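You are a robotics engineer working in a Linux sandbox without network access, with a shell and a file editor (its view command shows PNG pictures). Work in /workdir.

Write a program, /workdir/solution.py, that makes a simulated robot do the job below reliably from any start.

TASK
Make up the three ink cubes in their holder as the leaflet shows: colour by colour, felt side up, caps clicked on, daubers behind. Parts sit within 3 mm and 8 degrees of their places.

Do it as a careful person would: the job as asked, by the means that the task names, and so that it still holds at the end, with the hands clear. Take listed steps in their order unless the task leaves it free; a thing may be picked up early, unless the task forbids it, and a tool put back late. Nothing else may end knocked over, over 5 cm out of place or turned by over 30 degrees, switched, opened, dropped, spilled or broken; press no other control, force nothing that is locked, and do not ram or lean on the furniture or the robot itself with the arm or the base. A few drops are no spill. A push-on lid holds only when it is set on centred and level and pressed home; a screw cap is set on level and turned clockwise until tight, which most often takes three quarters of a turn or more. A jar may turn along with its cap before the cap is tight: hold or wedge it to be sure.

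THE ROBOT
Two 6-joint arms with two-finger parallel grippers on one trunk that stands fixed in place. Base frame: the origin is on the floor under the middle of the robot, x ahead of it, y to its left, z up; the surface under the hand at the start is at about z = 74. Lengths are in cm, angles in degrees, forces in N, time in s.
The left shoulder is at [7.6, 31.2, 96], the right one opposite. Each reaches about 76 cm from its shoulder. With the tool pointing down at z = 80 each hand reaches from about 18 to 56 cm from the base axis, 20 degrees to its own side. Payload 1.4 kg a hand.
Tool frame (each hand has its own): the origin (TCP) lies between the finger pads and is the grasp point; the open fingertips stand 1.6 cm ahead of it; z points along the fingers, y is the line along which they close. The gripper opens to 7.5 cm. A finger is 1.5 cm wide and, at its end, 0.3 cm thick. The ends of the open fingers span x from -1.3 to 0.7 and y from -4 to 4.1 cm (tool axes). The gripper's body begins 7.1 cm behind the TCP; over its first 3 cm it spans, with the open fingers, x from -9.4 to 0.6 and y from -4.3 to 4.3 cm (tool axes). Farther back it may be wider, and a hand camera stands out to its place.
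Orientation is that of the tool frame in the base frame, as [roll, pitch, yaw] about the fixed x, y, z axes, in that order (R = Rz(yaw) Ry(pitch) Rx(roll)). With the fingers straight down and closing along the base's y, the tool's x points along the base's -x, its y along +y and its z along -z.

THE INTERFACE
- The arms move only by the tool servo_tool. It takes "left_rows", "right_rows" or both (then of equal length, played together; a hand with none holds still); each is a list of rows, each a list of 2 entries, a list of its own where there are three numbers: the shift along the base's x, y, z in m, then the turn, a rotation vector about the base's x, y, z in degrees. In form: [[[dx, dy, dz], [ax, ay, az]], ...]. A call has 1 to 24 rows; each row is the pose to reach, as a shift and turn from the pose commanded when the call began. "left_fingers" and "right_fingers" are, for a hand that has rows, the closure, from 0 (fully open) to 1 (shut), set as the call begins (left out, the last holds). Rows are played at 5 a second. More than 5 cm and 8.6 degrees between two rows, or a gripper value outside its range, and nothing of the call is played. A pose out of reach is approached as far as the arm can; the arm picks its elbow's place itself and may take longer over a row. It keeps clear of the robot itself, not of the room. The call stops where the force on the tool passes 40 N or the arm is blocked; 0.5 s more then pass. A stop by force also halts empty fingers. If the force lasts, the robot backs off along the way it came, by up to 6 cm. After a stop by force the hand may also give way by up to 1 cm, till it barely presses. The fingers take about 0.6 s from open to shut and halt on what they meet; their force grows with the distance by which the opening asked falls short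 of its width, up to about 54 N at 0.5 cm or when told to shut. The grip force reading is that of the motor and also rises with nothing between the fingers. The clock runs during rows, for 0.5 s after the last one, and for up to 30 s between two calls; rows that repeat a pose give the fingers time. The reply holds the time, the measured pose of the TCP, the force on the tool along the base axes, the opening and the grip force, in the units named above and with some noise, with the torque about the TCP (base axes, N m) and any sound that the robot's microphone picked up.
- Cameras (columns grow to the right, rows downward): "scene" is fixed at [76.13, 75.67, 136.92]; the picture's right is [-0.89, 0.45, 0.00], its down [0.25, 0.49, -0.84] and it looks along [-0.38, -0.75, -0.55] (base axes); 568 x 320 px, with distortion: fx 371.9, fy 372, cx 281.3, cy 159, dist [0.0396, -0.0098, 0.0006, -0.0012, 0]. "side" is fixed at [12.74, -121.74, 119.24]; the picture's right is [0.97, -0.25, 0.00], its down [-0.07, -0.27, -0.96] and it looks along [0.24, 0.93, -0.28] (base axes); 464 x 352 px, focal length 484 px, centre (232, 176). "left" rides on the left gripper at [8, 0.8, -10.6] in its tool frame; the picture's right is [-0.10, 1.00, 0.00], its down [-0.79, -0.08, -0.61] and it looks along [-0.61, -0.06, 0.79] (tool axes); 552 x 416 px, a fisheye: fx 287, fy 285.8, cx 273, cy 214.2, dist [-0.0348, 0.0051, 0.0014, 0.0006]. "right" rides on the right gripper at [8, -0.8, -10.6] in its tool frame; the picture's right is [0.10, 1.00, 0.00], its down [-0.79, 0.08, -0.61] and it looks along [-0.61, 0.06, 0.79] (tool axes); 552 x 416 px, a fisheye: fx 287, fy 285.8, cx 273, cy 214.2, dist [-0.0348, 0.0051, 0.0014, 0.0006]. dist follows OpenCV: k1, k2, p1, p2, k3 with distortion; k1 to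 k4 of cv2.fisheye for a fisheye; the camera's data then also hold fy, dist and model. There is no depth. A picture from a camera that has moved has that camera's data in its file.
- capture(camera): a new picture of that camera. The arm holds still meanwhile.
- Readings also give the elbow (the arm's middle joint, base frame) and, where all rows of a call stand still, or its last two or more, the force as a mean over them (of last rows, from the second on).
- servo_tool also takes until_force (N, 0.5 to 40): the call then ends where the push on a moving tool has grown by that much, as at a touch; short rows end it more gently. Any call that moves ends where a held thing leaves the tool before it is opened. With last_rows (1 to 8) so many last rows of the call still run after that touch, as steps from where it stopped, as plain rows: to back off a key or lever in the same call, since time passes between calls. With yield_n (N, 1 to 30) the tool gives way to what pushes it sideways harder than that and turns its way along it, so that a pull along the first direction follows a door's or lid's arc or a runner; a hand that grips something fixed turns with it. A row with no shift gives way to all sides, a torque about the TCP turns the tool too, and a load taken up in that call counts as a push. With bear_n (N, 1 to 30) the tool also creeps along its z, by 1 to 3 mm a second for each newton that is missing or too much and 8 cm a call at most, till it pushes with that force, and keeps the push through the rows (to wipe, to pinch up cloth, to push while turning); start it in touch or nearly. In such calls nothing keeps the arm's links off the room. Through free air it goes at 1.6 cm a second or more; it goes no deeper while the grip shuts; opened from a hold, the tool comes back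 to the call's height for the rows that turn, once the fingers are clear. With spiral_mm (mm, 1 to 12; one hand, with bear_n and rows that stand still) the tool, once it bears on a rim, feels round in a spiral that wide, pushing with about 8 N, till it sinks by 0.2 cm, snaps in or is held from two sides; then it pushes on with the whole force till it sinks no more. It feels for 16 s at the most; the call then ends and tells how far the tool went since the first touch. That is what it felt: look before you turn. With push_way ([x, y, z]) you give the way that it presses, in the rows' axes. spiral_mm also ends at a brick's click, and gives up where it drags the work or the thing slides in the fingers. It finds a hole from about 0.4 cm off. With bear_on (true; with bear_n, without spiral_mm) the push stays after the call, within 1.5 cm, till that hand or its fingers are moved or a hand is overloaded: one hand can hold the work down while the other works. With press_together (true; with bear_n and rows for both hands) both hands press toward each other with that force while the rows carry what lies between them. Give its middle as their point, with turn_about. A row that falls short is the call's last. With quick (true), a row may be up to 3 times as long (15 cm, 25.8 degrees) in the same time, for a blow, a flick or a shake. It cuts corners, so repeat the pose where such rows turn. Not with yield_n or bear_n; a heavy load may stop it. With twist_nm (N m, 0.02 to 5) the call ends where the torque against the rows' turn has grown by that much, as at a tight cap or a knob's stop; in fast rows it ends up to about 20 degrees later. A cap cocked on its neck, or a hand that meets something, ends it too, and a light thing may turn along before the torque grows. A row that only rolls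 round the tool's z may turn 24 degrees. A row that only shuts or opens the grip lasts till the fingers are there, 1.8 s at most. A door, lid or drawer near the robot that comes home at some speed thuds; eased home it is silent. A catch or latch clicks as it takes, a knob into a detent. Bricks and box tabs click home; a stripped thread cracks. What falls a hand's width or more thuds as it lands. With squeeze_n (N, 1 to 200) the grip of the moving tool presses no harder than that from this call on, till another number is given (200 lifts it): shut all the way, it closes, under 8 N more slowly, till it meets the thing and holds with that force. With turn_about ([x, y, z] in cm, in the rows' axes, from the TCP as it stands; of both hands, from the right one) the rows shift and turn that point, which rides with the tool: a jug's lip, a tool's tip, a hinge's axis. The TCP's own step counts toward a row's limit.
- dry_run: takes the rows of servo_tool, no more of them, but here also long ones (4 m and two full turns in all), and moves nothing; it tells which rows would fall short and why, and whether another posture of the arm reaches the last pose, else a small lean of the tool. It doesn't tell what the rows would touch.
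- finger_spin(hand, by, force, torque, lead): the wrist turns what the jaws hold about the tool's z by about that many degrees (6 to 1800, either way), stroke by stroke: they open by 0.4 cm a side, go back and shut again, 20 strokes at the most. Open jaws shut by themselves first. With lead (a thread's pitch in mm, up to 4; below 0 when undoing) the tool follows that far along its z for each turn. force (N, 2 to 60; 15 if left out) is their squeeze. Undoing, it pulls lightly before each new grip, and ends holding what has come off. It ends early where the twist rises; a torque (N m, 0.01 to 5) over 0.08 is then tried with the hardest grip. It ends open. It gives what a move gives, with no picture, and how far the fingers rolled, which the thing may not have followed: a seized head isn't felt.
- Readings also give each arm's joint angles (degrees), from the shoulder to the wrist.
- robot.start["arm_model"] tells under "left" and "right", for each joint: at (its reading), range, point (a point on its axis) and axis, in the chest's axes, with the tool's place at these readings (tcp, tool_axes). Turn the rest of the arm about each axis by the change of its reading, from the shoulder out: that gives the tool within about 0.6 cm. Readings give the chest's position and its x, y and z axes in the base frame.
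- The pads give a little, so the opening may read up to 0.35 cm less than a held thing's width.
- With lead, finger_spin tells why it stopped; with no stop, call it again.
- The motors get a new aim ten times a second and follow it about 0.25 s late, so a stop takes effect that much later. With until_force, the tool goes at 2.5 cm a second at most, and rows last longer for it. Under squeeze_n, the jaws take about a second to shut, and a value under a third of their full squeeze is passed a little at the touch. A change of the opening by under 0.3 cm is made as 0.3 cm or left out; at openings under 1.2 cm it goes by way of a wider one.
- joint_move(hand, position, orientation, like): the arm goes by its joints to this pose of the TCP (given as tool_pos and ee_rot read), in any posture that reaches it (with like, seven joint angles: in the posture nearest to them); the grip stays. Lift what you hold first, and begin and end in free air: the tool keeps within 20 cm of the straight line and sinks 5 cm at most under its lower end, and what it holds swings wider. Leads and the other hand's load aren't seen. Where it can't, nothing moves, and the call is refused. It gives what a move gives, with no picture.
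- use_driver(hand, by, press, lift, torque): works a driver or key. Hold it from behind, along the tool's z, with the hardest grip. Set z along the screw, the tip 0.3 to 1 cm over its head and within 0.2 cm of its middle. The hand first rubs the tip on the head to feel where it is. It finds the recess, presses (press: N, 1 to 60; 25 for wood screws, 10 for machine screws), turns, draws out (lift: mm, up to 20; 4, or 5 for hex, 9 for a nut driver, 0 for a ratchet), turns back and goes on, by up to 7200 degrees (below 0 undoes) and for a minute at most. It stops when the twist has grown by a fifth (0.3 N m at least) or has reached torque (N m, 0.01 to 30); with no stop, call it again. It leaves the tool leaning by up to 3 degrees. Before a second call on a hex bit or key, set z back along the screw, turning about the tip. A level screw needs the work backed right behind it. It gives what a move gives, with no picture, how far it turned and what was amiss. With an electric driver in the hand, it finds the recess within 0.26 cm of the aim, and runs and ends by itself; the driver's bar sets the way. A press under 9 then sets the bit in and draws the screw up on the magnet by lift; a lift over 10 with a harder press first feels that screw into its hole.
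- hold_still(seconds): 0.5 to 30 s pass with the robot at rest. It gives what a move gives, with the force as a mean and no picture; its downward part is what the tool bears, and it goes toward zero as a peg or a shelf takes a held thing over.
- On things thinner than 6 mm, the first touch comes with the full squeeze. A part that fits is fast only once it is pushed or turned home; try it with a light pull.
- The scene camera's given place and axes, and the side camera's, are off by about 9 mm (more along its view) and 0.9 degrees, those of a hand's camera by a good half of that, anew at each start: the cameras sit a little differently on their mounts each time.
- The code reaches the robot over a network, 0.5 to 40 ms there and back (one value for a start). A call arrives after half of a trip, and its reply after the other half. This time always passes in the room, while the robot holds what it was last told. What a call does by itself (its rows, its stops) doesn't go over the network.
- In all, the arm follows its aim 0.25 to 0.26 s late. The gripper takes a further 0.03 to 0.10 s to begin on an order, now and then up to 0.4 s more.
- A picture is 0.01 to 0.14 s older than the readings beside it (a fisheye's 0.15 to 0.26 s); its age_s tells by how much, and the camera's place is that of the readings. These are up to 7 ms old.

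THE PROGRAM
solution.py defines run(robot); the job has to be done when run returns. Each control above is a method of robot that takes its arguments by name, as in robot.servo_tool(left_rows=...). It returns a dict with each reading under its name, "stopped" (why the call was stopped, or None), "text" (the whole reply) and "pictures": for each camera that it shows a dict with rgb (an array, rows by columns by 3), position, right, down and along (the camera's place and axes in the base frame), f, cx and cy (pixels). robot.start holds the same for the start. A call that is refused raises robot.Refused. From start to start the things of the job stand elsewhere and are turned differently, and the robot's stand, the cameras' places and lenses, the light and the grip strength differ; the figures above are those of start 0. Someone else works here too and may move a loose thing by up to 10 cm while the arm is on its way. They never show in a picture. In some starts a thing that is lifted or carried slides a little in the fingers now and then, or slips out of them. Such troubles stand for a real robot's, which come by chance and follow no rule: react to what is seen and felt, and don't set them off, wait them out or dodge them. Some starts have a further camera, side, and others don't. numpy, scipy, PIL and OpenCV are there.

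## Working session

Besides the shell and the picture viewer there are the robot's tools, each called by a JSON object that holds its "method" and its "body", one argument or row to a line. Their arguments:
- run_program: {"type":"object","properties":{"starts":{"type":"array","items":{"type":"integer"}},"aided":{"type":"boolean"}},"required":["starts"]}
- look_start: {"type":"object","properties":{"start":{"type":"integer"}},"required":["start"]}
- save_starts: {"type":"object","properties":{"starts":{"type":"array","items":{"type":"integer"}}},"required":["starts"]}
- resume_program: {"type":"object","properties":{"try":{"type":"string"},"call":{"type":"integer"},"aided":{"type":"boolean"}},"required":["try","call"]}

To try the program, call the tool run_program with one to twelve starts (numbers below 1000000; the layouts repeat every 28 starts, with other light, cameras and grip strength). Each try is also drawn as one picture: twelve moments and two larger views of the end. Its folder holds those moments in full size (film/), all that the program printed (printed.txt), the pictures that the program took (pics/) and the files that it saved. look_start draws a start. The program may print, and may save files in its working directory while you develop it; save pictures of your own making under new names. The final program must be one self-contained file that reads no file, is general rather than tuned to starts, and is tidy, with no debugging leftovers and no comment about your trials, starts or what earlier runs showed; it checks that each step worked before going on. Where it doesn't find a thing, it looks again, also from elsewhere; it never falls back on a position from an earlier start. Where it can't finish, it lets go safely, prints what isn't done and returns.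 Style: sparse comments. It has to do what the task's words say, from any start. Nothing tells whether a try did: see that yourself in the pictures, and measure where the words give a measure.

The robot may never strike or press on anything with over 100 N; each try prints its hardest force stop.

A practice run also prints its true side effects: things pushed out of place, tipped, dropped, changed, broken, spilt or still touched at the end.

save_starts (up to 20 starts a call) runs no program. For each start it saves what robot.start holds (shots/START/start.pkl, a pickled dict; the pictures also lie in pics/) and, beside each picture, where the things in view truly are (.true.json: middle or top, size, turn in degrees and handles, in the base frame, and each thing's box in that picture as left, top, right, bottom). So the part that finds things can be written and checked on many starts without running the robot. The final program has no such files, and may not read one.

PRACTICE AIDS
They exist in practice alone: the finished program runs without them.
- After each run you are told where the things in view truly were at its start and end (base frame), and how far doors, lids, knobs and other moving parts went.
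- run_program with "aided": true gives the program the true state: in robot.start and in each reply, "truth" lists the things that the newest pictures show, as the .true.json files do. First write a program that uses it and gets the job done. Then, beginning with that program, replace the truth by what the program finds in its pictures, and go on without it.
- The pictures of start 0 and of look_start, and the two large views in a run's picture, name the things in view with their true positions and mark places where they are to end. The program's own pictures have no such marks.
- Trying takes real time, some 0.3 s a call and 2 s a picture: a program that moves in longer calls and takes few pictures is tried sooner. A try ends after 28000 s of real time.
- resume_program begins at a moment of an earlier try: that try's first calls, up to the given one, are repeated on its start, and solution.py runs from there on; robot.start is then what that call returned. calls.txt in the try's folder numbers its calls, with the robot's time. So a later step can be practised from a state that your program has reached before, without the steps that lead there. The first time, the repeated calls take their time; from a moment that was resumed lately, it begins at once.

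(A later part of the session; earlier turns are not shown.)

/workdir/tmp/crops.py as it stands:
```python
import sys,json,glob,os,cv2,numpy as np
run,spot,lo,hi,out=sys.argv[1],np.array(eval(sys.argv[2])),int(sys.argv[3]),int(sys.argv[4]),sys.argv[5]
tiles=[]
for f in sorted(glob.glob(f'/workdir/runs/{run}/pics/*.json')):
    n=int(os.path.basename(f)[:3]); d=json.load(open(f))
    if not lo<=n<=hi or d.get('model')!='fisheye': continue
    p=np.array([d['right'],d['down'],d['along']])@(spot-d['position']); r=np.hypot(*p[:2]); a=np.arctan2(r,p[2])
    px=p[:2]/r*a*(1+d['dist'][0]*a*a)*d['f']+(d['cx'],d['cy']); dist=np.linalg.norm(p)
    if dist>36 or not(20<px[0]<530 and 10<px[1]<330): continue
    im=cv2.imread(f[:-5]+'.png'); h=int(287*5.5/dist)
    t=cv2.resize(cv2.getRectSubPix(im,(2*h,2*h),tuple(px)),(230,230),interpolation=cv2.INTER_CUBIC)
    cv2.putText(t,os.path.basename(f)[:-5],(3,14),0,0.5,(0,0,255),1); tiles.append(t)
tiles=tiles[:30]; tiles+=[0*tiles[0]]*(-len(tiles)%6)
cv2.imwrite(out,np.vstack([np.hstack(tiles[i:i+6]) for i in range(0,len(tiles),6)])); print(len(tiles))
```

{"method": "run_program", "body": {
  "starts": [91,92,93,94,95,96,97,98,99,100,101,102]
}}

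```text
start 91: the program ran to its end; ended at 1000 s after 550 calls; force stops 0; side effects: none; picture: runs/044_start91/film.png
truly, at the start (base frame, cm): orange cube base middle [52.3, -46.3, 75.0], turned -156.0 degrees; orange felt insert middle [69.9, -41.0, 74.7], turned -64.0 degrees; orange ink dauber middle [45.4, 4.3, 76.4], turned -109.0 degrees; purple cube base middle [76.6, 17.8, 75.0], turned 9.0 degrees; purple felt insert middle [51.8, 23.6, 74.7], turned -149.0 degrees; purple ink dauber middle [52.9, -33.7, 76.4], turned -69.0 degrees; teal cube base middle [41.9, 12.7, 75.0], turned 35.0 degrees; teal felt insert middle [53.2, -39.9, 74.7], turned 99.0 degrees; teal ink dauber middle [57.1, -30.7, 76.4], turned -96.0 degrees; orange cube cap middle [37.8, 3.9, 74.8], turned -144.0 degrees; purple cube cap middle [43.0, -25.4, 74.8], turned -93.0 degrees; teal cube cap middle [66.9, 16.9, 74.8], turned 66.0 degrees
truly, at the end (base frame, cm): orange cube base middle [51.7, -2.6, 76.3], turned 180.0 degrees; orange felt insert middle [51.8, -2.6, 77.4], turned -89.0 degrees; orange ink dauber middle [57.6, -2.6, 77.7], turned -138.0 degrees; purple cube base middle [51.8, -10.0, 76.3], turned -90.0 degrees; purple felt insert middle [51.8, -10.0, 77.4], turned 0.0 degrees; purple ink dauber middle [57.6, -10.0, 77.7], turned -68.0 degrees; teal cube base middle [51.7, -17.5, 76.3], turned 0.0 degrees; teal felt insert middle [51.8, -17.5, 77.4], turned 90.0 degrees; teal ink dauber middle [57.6, -17.6, 77.7], turned -97.0 degrees; orange cube cap middle [51.7, -2.6, 77.7], turned 180.0 degrees; purple cube cap middle [51.8, -10.0, 77.7], turned -90.0 degrees; teal cube cap middle [51.7, -17.5, 77.7], turned -90.0 degrees

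start 92: the program ran to its end; ended at 910 s after 483 calls; force stops 0; side effects: none; picture: runs/044_start92/film.png
truly, at the start (base frame, cm): orange cube base middle [47.8, -39.4, 75.0], turned -4.0 degrees; orange felt insert middle [41.0, -3.8, 74.7], turned -165.0 degrees; orange ink dauber middle [53.2, 29.0, 76.4], turned -124.0 degrees; purple cube base middle [44.5, 20.6, 75.0], turned 49.0 degrees; purple felt insert middle [60.0, 1.8, 74.7], turned 153.0 degrees; purple ink dauber middle [35.3, -18.4, 76.4], turned 64.0 degrees; teal cube base middle [31.6, 22.4, 75.0], turned 90.0 degrees; teal felt insert middle [54.5, -17.4, 74.7], turned -94.0 degrees; teal ink dauber middle [61.9, -5.1, 76.4], turned -96.0 degrees; orange cube cap middle [39.7, 31.3, 74.8], turned 66.0 degrees; purple cube cap middle [41.7, -21.9, 74.8], turned -53.0 degrees; teal cube cap middle [64.8, 21.3, 74.8], turned -118.0 degrees
truly, at the end (base frame, cm): orange cube base middle [46.8, 7.5, 76.3], turned 0.0 degrees; orange felt insert middle [46.9, 7.5, 77.4], turned -180.0 degrees; orange ink dauber middle [52.6, 7.5, 77.7], turned -123.0 degrees; purple cube base middle [46.8, 0.0, 76.3], turned 90.0 degrees; purple felt insert middle [46.8, 0.1, 77.4], turned -180.0 degrees; purple ink dauber middle [52.6, 0.0, 77.7], turned 108.0 degrees; teal cube base middle [46.8, -7.5, 76.3], turned 180.0 degrees; teal felt insert middle [46.8, -7.5, 77.4], turned -90.0 degrees; teal ink dauber middle [52.6, -7.5, 77.7], turned -140.0 degrees; orange cube cap middle [46.8, 7.5, 77.7], turned 90.0 degrees; purple cube cap middle [46.8, 0.0, 77.7], turned -90.0 degrees; teal cube cap middle [46.8, -7.5, 77.7], turned -90.0 degrees

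start 93: the program ran to its end; ended at 807 s after 427 calls; force stops 0; side effects: none; picture: runs/044_start93/film.png
truly, at the start (base frame, cm): orange cube base middle [51.9, -40.3, 75.0], turned 144.0 degrees; orange felt insert middle [62.0, -18.5, 74.7], turned -47.0 degrees; orange ink dauber middle [52.7, 25.4, 76.4], turned 173.0 degrees; purple cube base middle [24.9, 20.5, 75.0], turned 0.0 degrees; purple felt insert middle [57.9, 5.1, 74.7], turned 84.0 degrees; purple ink dauber middle [31.8, -18.4, 76.4], turned -85.0 degrees; teal cube base middle [40.9, 13.2, 75.0], turned 50.0 degrees; teal felt insert middle [31.2, -4.8, 74.7], turned 24.0 degrees; teal ink dauber middle [53.4, -20.9, 76.4], turned -68.0 degrees; orange cube cap middle [48.2, 31.6, 74.8], turned -93.0 degrees; purple cube cap middle [45.7, -22.6, 74.8], turned -86.0 degrees; teal cube cap middle [58.4, 30.9, 74.8], turned 75.0 degrees
truly, at the end (base frame, cm): orange cube base middle [46.8, 7.4, 76.3], turned -180.0 degrees; orange felt insert middle [46.8, 7.4, 77.4], turned -90.0 degrees; orange ink dauber middle [52.6, 7.5, 77.7], turned 172.0 degrees; purple cube base middle [46.8, -0.1, 76.3], turned 90.0 degrees; purple felt insert middle [46.7, 0.0, 77.4], turned 90.0 degrees; purple ink dauber middle [52.6, 0.0, 77.7], turned -41.0 degrees; teal cube base middle [46.8, -7.6, 76.3], turned 90.0 degrees; teal felt insert middle [46.8, -7.6, 77.4], turned 0.0 degrees; teal ink dauber middle [52.6, -7.6, 77.7], turned -82.0 degrees; orange cube cap middle [46.8, 7.4, 77.7], turned -180.0 degrees; purple cube cap middle [46.8, -0.1, 77.7], turned -90.0 degrees; teal cube cap middle [46.8, -7.6, 77.7], turned 90.0 degrees
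teal cap: the grip has to be planned anew

start 94: the program ran to its end; ended at 1032 s after 543 calls; force stops 0; side effects: none; picture: runs/044_start94/film.png
truly, at the start (base frame, cm): orange cube base middle [55.8, -41.8, 75.0], turned -126.0 degrees; orange felt insert middle [68.4, -30.0, 74.7], turned 72.0 degrees; orange ink dauber middle [40.6, 24.6, 76.4], turned -119.0 degrees; purple cube base middle [42.0, 15.8, 75.0], turned 154.0 degrees; purple felt insert middle [59.2, -5.6, 74.7], turned 128.0 degrees; purple ink dauber middle [43.1, -27.1, 76.4], turned -125.0 degrees; teal cube base middle [37.7, 32.7, 75.0], turned 32.0 degrees; teal felt insert middle [59.4, 1.5, 74.7], turned 92.0 degrees; teal ink dauber middle [55.0, -19.4, 76.4], turned 180.0 degrees; orange cube cap middle [58.9, 19.7, 74.8], turned -87.0 degrees; purple cube cap middle [38.8, -10.6, 74.8], turned -49.0 degrees; teal cube cap middle [68.4, 26.3, 74.8], turned -120.0 degrees
truly, at the end (base frame, cm): orange cube base middle [46.8, 7.5, 76.3], turned -90.0 degrees; orange felt insert middle [46.8, 7.5, 77.4], turned -180.0 degrees; orange ink dauber middle [52.6, 7.5, 77.7], turned -103.0 degrees; purple cube base middle [46.7, -0.1, 76.3], turned 180.0 degrees; purple felt insert middle [46.7, -0.1, 77.4], turned 90.0 degrees; purple ink dauber middle [52.6, 0.0, 77.7], turned -110.0 degrees; teal cube base middle [46.8, -7.5, 76.3], turned 0.0 degrees; teal felt insert middle [46.8, -7.5, 77.4], turned 0.0 degrees; teal ink dauber middle [52.6, -7.5, 77.7], turned 165.0 degrees; orange cube cap middle [46.8, 7.5, 77.7], turned -90.0 degrees; purple cube cap middle [46.7, -0.1, 77.7], turned -90.0 degrees; teal cube cap middle [46.8, -7.5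, 77.7], turned 180.0 degrees
purple cap: it is not where it was

start 95: the program ran to its end; ended at 877 s after 496 calls; force stops 0; side effects: none; picture: runs/044_start95/film.png
truly, at the start (base frame, cm): orange cube base middle [58.2, -38.8, 75.0], turned -155.0 degrees; orange felt insert middle [66.8, -23.1, 74.7], turned -180.0 degrees; orange ink dauber middle [65.1, 7.9, 76.4], turned -94.0 degrees; purple cube base middle [57.8, -7.0, 75.0], turned -58.0 degrees; purple felt insert middle [56.7, -21.4, 74.7], turned 12.0 degrees; purple ink dauber middle [47.7, -44.1, 76.4], turned -63.0 degrees; teal cube base middle [32.6, -4.5, 75.0], turned 127.0 degrees; teal felt insert middle [40.9, -15.3, 74.7], turned 162.0 degrees; teal ink dauber middle [58.2, -32.8, 76.4], turned 179.0 degrees; orange cube cap middle [52.8, 9.3, 74.8], turned -114.0 degrees; purple cube cap middle [47.7, -33.0, 74.8], turned 104.0 degrees; teal cube cap middle [65.9, 17.2, 74.8], turned 76.0 degrees
truly, at the end (base frame, cm): orange cube base middle [46.8, -7.5, 76.3], turned 180.0 degrees; orange felt insert middle [46.8, -7.6, 77.4], turned -90.0 degrees; orange ink dauber middle [52.5, -7.6, 77.7], turned 176.0 degrees; purple cube base middle [46.8, -15.0, 76.3], turned -90.0 degrees; purple ink dauber middle [52.5, -15.1, 77.7], turned -48.0 degrees; teal cube base middle [46.8, -22.5, 76.3], turned 90.0 degrees; teal felt insert middle [46.8, -22.5, 77.4], turned 180.0 degrees; teal ink dauber middle [52.6, -22.6, 77.7], turned 179.0 degrees; orange cube cap middle [46.8, -7.5, 77.7], turned -90.0 degrees; purple cube cap middle [46.8, -15.0, 77.7], turned 90.0 degrees; teal cube cap middle [46.8, -22.5, 77.7], turned 0.0 degrees

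start 96: the program ran to its end; ended at 880 s after 483 calls; force stops 0; side effects: none; picture: runs/044_start96/film.png
truly, at the start (base frame, cm): orange cube base middle [59.3, -39.1, 75.0], turned 21.0 degrees; orange felt insert middle [43.2, -24.2, 74.7], turned 81.0 degrees; orange ink dauber middle [53.9, 24.2, 76.4], turned -76.0 degrees; purple cube base middle [40.2, -8.9, 75.0], turned 147.0 degrees; purple felt insert middle [48.7, 26.8, 74.7], turned -141.0 degrees; purple ink dauber middle [36.0, -32.0, 76.4], turned -74.0 degrees; teal cube base middle [55.4, 12.9, 75.0], turned 24.0 degrees; teal felt insert middle [60.0, -11.3, 74.7], turned 88.0 degrees; teal ink dauber middle [58.5, -19.1, 76.4], turned -51.0 degrees; orange cube cap middle [39.1, 26.2, 74.8], turned -117.0 degrees; purple cube cap middle [33.0, -18.8, 74.8], turned -118.0 degrees; teal cube cap middle [63.2, 19.8, 74.8], turned -84.0 degrees
truly, at the end (base frame, cm): orange cube base middle [46.8, 2.5, 76.3], turned 0.0 degrees; orange felt insert middle [46.7, 2.5, 77.4], turned 90.0 degrees; orange ink dauber middle [52.6, 2.5, 77.7], turned -77.0 degrees; purple cube base middle [46.8, -5.0, 76.3], turned 180.0 degrees; purple felt insert middle [46.8, -4.9, 77.4], turned -90.0 degrees; purple ink dauber middle [52.6, -5.0, 77.7], turned -59.0 degrees; teal cube base middle [46.7, -12.5, 76.3], turned -90.0 degrees; teal felt insert middle [46.7, -12.6, 77.4], turned 90.0 degrees; teal ink dauber middle [52.6, -12.6, 77.7], turned -66.0 degrees; orange cube cap middle [46.8, 2.5, 77.7], turned -90.0 degrees; purple cube cap middle [46.8, -5.0, 77.7], turned -90.0 degrees; teal cube cap middle [46.7, -12.5, 77.7], turned 180.0 degrees

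start 97: the program ran to its end; ended at 876 s after 486 calls; force stops 0; side effects: none; picture: runs/044_start97/film.png
truly, at the start (base frame, cm): orange cube base middle [36.2, -21.5, 75.0], turned -35.0 degrees; orange felt insert middle [58.6, -46.5, 74.7], turned 1.0 degrees; orange ink dauber middle [64.7, 2.1, 76.4], turned -127.0 degrees; purple cube base middle [57.9, 2.3, 75.0], turned -126.0 degrees; purple felt insert middle [62.9, -7.1, 74.7], turned -44.0 degrees; purple ink dauber middle [39.4, -28.9, 76.4], turned 66.0 degrees; teal cube base middle [40.3, 22.0, 75.0], turned 22.0 degrees; teal felt insert middle [48.0, -45.1, 74.7], turned -144.0 degrees; teal ink dauber middle [48.6, -37.5, 76.4], turned -77.0 degrees; orange cube cap middle [51.0, 18.3, 74.8], turned -54.0 degrees; purple cube cap middle [40.7, -34.3, 74.8], turned -92.0 degrees; teal cube cap middle [50.3, 2.3, 74.8], turned -108.0 degrees
truly, at the end (base frame, cm): orange cube base middle [46.8, -7.6, 76.3], turned -90.0 degrees; orange felt insert middle [46.8, -7.5, 77.4], turned 0.0 degrees; orange ink dauber middle [52.6, -7.5, 77.7], turned 142.0 degrees; purple cube base middle [46.8, -15.0, 76.3], turned 180.0 degrees; purple felt insert middle [46.9, -15.0, 77.4], turned -90.0 degrees; purple ink dauber middle [52.6, -15.0, 77.7], turned 65.0 degrees; teal cube base middle [46.7, -22.5, 76.3], turned -90.0 degrees; teal felt insert middle [46.7, -22.5, 77.4], turned -90.0 degrees; teal ink dauber middle [52.6, -22.6, 77.7], turned -63.0 degrees; orange cube cap middle [46.8, -7.6, 77.7], turned 0.0 degrees; purple cube cap middle [46.8, -15.0, 77.7], turned 0.0 degrees; teal cube cap middle [46.7, -22.5, 77.7], turned -180.0 degrees

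start 98: the program ran to its end; ended at 848 s after 451 calls; force stops 0; side effects: none; picture: runs/044_start98/film.png
truly, at the start (base frame, cm): orange cube base middle [30.3, -27.3, 75.0], turned 36.0 degrees; orange felt insert middle [50.6, -31.7, 74.7], turned 27.0 degrees; orange ink dauber middle [42.0, 16.0, 76.4], turned -88.0 degrees; purple cube base middle [32.5, -11.3, 75.0], turned 164.0 degrees; purple felt insert middle [60.2, 27.1, 74.7], turned 170.0 degrees; purple ink dauber middle [31.0, -20.0, 76.4], turned -48.0 degrees; teal cube base middle [29.1, 15.4, 75.0], turned 60.0 degrees; teal felt insert middle [61.0, -12.3, 74.7], turned 39.0 degrees; teal ink dauber middle [52.4, -25.7, 76.4], turned -74.0 degrees; orange cube cap middle [50.8, 23.6, 74.8], turned -90.0 degrees; purple cube cap middle [43.1, -25.4, 74.8], turned -77.0 degrees; teal cube cap middle [53.5, 16.2, 74.8], turned -104.0 degrees
truly, at the end (base frame, cm): orange cube base middle [46.8, 2.4, 76.3], turned 0.0 degrees; orange felt insert middle [46.8, 2.4, 77.4], turned 0.0 degrees; orange ink dauber middle [52.6, 2.5, 77.7], turned -88.0 degrees; purple cube base middle [46.8, -5.0, 76.3], turned 90.0 degrees; purple felt insert middle [46.9, -4.9, 77.4], turned -90.0 degrees; purple ink dauber middle [52.5, -5.1, 77.7], turned -78.0 degrees; teal cube base middle [46.8, -12.5, 76.3], turned 0.0 degrees; teal felt insert middle [46.9, -12.5, 77.4], turned 0.0 degrees; teal ink dauber middle [52.6, -12.5, 77.7], turned -74.0 degrees; orange cube cap middle [46.8, 2.4, 77.7], turned -90.0 degrees; purple cube cap middle [46.8, -5.0, 77.7], turned -90.0 degrees; teal cube cap middle [46.8, -12.5, 77.7], turned -90.0 degrees
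purple felt: the grip has to be planned anew

start 99: the program ran to its end; ended at 841 s after 451 calls; force stops 0; side effects: none; picture: runs/044_start99/film.png
truly, at the start (base frame, cm): orange cube base middle [44.0, -39.6, 75.0], turned 32.0 degrees; orange felt insert middle [40.3, -8.6, 74.7], turned -107.0 degrees; orange ink dauber middle [50.7, 21.8, 76.4], turned -91.0 degrees; purple cube base middle [57.5, 3.3, 75.0], turned 104.0 degrees; purple felt insert middle [56.8, 23.5, 74.7], turned -64.0 degrees; purple ink dauber middle [37.8, -26.8, 76.4], turned -53.0 degrees; teal cube base middle [39.9, 15.9, 75.0], turned -173.0 degrees; teal felt insert middle [62.7, 11.5, 74.7], turned -9.0 degrees; teal ink dauber middle [50.7, -23.0, 76.4], turned -122.0 degrees; orange cube cap middle [41.3, 31.3, 74.8], turned -104.0 degrees; purple cube cap middle [54.3, -17.3, 74.8], turned -79.0 degrees; teal cube cap middle [56.4, 16.8, 74.8], turned -85.0 degrees
truly, at the end (base frame, cm): orange cube base middle [46.8, 7.5, 76.3], turned 90.0 degrees; orange felt insert middle [46.8, 7.4, 77.4], turned -90.0 degrees; orange ink dauber middle [52.6, 7.5, 77.7], turned -77.0 degrees; purple cube base middle [46.8, -0.1, 76.3], turned 90.0 degrees; purple felt insert middle [46.7, -0.1, 77.4], turned -90.0 degrees; purple ink dauber middle [52.6, 0.0, 77.7], turned -38.0 degrees; teal cube base middle [46.8, -7.6, 76.3], turned 180.0 degrees; teal felt insert middle [46.8, -7.6, 77.4], turned 0.0 degrees; teal ink dauber middle [52.6, -7.5, 77.7], turned -136.0 degrees; orange cube cap middle [46.8, 7.5, 77.7], turned -90.0 degrees; purple cube cap middle [46.8, -0.1, 77.7], turned -90.0 degrees; teal cube cap middle [46.8,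 -7.6, 77.7], turned -90.0 degrees

start 100: the program ran to its end; ended at 862 s after 486 calls; force stops 0; side effects: none; picture: runs/044_start100/film.png
truly, at the start (base frame, cm): orange cube base middle [59.9, -56.0, 75.0], turned -134.0 degrees; orange felt insert middle [50.1, -37.3, 74.7], turned -73.0 degrees; orange ink dauber middle [58.8, 1.9, 76.4], turned -97.0 degrees; purple cube base middle [34.9, -4.0, 75.0], turned 12.0 degrees; purple felt insert middle [62.0, -12.0, 74.7], turned -13.0 degrees; purple ink dauber middle [44.6, -39.8, 76.4], turned -13.0 degrees; teal cube base middle [36.2, 10.4, 75.0], turned -156.0 degrees; teal felt insert middle [58.7, -20.0, 74.7], turned -71.0 degrees; teal ink dauber middle [65.1, -21.2, 76.4], turned -103.0 degrees; orange cube cap middle [51.5, 15.5, 74.8], turned -112.0 degrees; purple cube cap middle [37.7, -31.4, 74.8], turned -104.0 degrees; teal cube cap middle [62.1, 12.0, 74.8], turned -51.0 degrees
truly, at the end (base frame, cm): orange cube base middle [46.8, -7.6, 76.3], turned -90.0 degrees; orange felt insert middle [46.8, -7.5, 77.4], turned -90.0 degrees; orange ink dauber middle [52.6, -7.5, 77.7], turned -97.0 degrees; purple cube base middle [46.7, -15.0, 76.3], turned 0.0 degrees; purple felt insert middle [46.7, -15.0, 77.4], turned 0.0 degrees; purple ink dauber middle [52.6, -15.0, 77.7], turned 1.0 degrees; teal cube base middle [46.7, -22.5, 76.3], turned 180.0 degrees; teal felt insert middle [46.8, -22.5, 77.4], turned -90.0 degrees; teal ink dauber middle [52.6, -22.5, 77.7], turned -118.0 degrees; orange cube cap middle [46.8, -7.6, 77.7], turned 180.0 degrees; purple cube cap middle [46.7, -15.0, 77.7], turned -90.0 degrees; teal cube cap middle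 [46.7, -22.5, 77.7], turned -90.0 degrees
orange cap: stopped in row 4 (left hand): the held thing left the tool; the commanded pose is now the measured one

start 101: the program ran to its end; ended at 901 s after 480 calls; force stops 0; side effects: none; picture: runs/044_start101/film.png
truly, at the start (base frame, cm): orange cube base middle [59.4, -26.5, 75.0], turned 78.0 degrees; orange felt insert middle [58.3, 1.4, 74.7], turned 122.0 degrees; orange ink dauber middle [49.1, 23.0, 76.4], turned -110.0 degrees; purple cube base middle [39.3, -3.2, 75.0], turned 65.0 degrees; purple felt insert middle [35.7, 8.5, 74.7], turned -180.0 degrees; purple ink dauber middle [37.8, -36.7, 76.4], turned -22.0 degrees; teal cube base middle [57.3, 36.4, 75.0], turned 161.0 degrees; teal felt insert middle [45.5, -33.7, 74.7], turned 123.0 degrees; teal ink dauber middle [53.5, -20.8, 76.4], turned -104.0 degrees; orange cube cap middle [39.7, 16.9, 74.8], turned -68.0 degrees; purple cube cap middle [42.2, -19.4, 74.8], turned -122.0 degrees; teal cube cap middle [68.4, 18.3, 74.8], turned -65.0 degrees
truly, at the end (base frame, cm): orange cube base middle [46.8, 2.4, 76.3], turned 90.0 degrees; orange felt insert middle [46.9, 2.4, 77.4], turned 90.0 degrees; orange ink dauber middle [52.6, 2.5, 77.7], turned -111.0 degrees; purple cube base middle [46.7, -5.0, 76.3], turned 90.0 degrees; purple felt insert middle [46.7, -5.1, 77.4], turned 90.0 degrees; purple ink dauber middle [52.6, -5.1, 77.7], turned -8.0 degrees; teal cube base middle [46.8, -12.5, 76.3], turned -90.0 degrees; teal felt insert middle [46.8, -12.5, 77.4], turned 90.0 degrees; teal ink dauber middle [52.5, -12.6, 77.7], turned -119.0 degrees; orange cube cap middle [46.8, 2.4, 77.7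], turned -90.0 degrees; purple cube cap middle [46.7, -5.0, 77.7], turned -180.0 degrees; teal cube cap middle [46.8, -12.5, 77.7], turned 180.0 degrees
teal base: it is not where it was

start 102: the program ran to its end; ended at 993 s after 536 calls; force stops 0; side effects: none; picture: runs/044_start102/film.png
truly, at the start (base frame, cm): orange cube base middle [63.6, -15.5, 75.0], turned -26.0 degrees; orange felt insert middle [53.5, -32.3, 74.7], turned 14.0 degrees; orange ink dauber middle [61.4, 16.5, 76.4], turned -55.0 degrees; purple cube base middle [55.5, 13.0, 75.0], turned -120.0 degrees; purple felt insert middle [35.1, 10.4, 74.7], turned 53.0 degrees; purple ink dauber middle [34.0, -33.0, 76.4], turned 104.0 degrees; teal cube base middle [57.3, 30.0, 75.0], turned 92.0 degrees; teal felt insert middle [41.1, -1.2, 74.7], turned -116.0 degrees; teal ink dauber middle [59.1, -7.3, 76.4], turned -78.0 degrees; orange cube cap middle [41.8, 14.4, 74.8], turned 96.0 degrees; purple cube cap middle [48.4, -23.1, 74.8], turned -76.0 degrees; teal cube cap middle [67.2, 9.9, 74.8], turned -73.0 degrees
truly, at the end (base frame, cm): orange cube base middle [46.8, 2.5, 76.3], turned 90.0 degrees; orange felt insert middle [46.8, 2.4, 77.4], turned 0.0 degrees; orange ink dauber middle [52.6, 2.5, 77.7], turned -39.0 degrees; purple cube base middle [46.8, -5.0, 76.3], turned -90.0 degrees; purple felt insert middle [46.9, -5.0, 77.4], turned 0.0 degrees; purple ink dauber middle [52.6, -5.0, 77.7], turned 103.0 degrees; teal cube base middle [46.8, -12.5, 76.3], turned 0.0 degrees; teal felt insert middle [46.9, -12.5, 77.4], turned -90.0 degrees; teal ink dauber middle [52.6, -12.5, 77.7], turned -108.0 degrees; orange cube cap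 middle [46.8, 2.5, 77.7], turned 90.0 degrees; purple cube cap middle [46.8, -5.0, 77.7], turned -90.0 degrees; teal cube cap middle [46.8, -12.5, 77.7], turned -180.0 degrees
```

```bash
cd /workdir; python tmp/crops.py 044_start95 "(46.8,-15,77.5)" 230 460 tmp/a.png; cmp solution.py tmp/final_v3.py && cmp solution.py runs/044_start95/solution.py && echo "file in place is the one tested"
```

```text
30
file in place is the one tested
```

View /workdir/tmp/a.png

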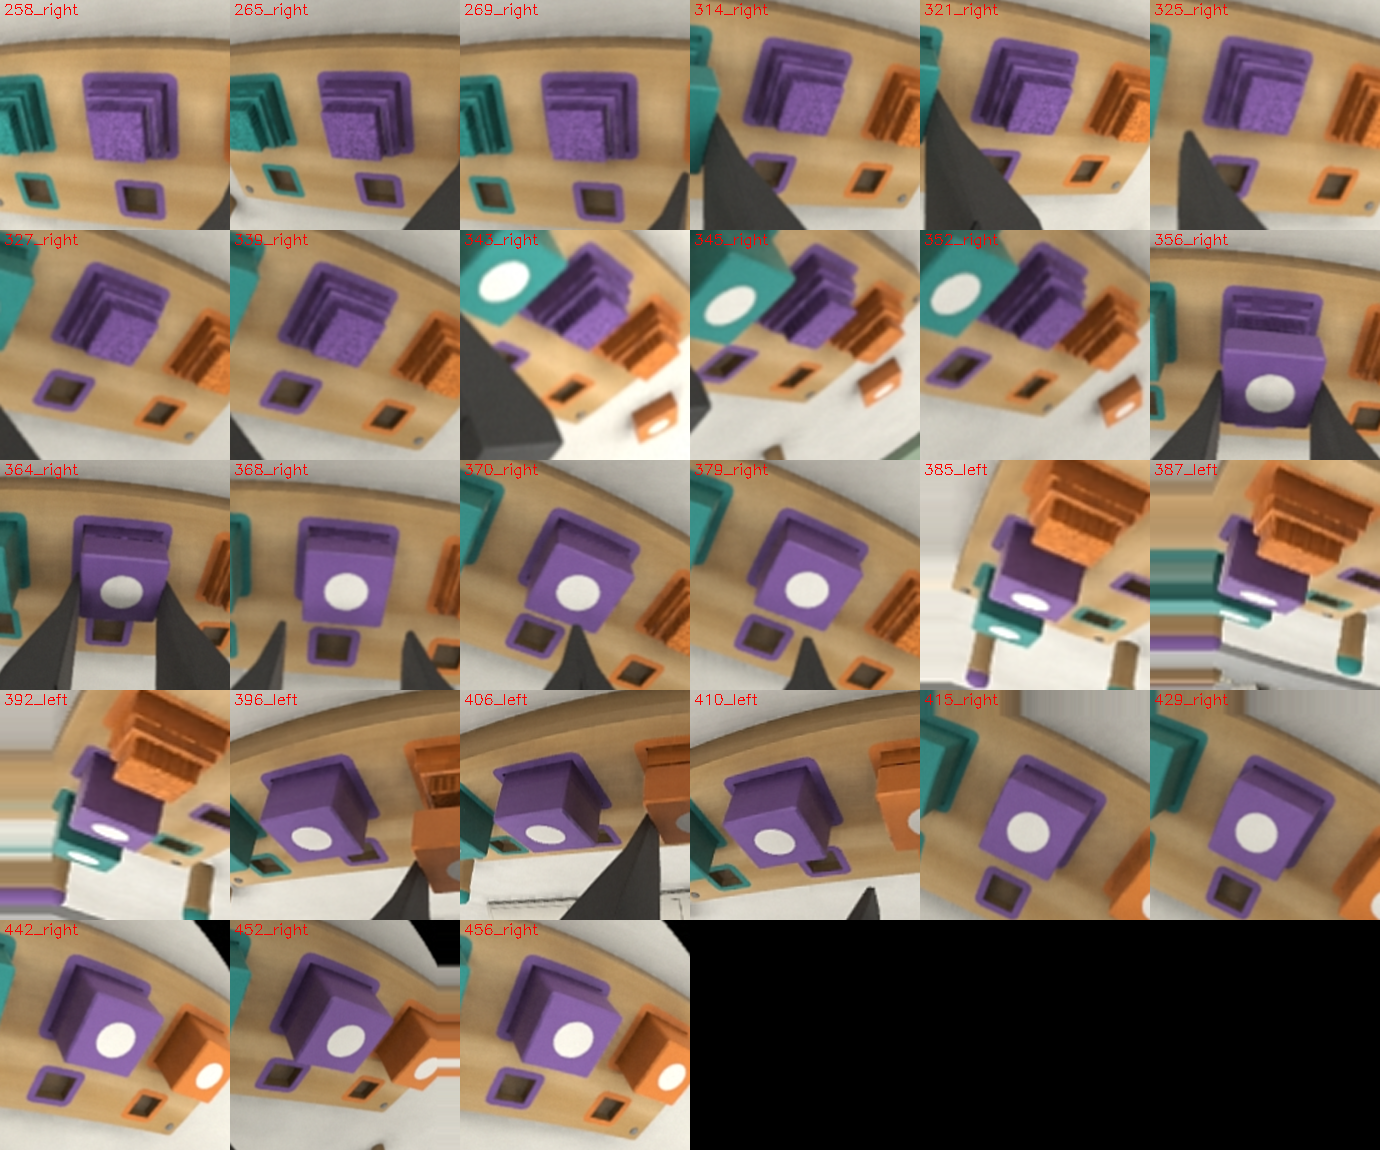

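View /workdir/runs/044_start100/film.png

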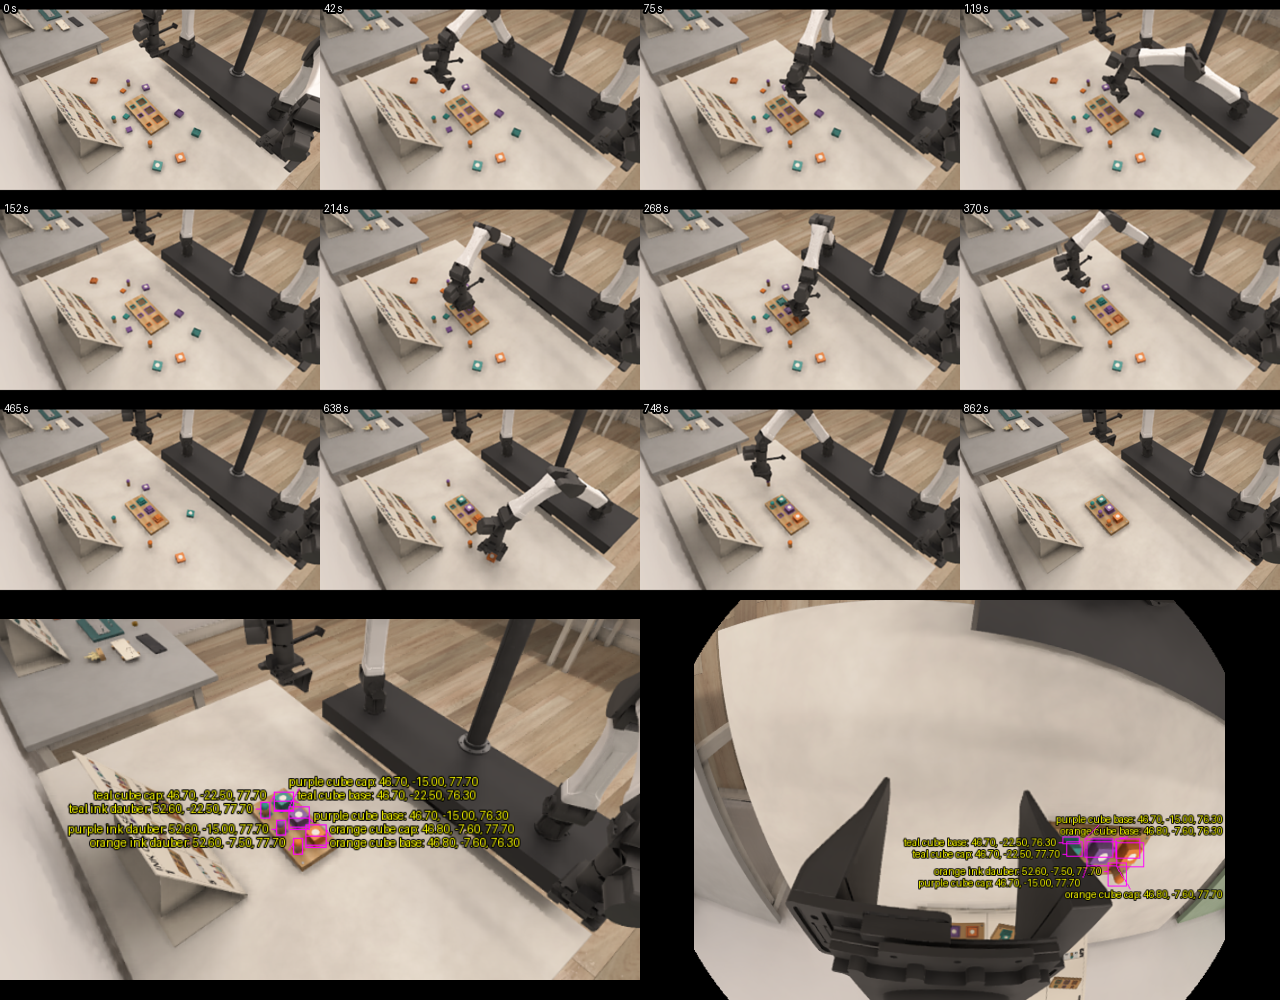

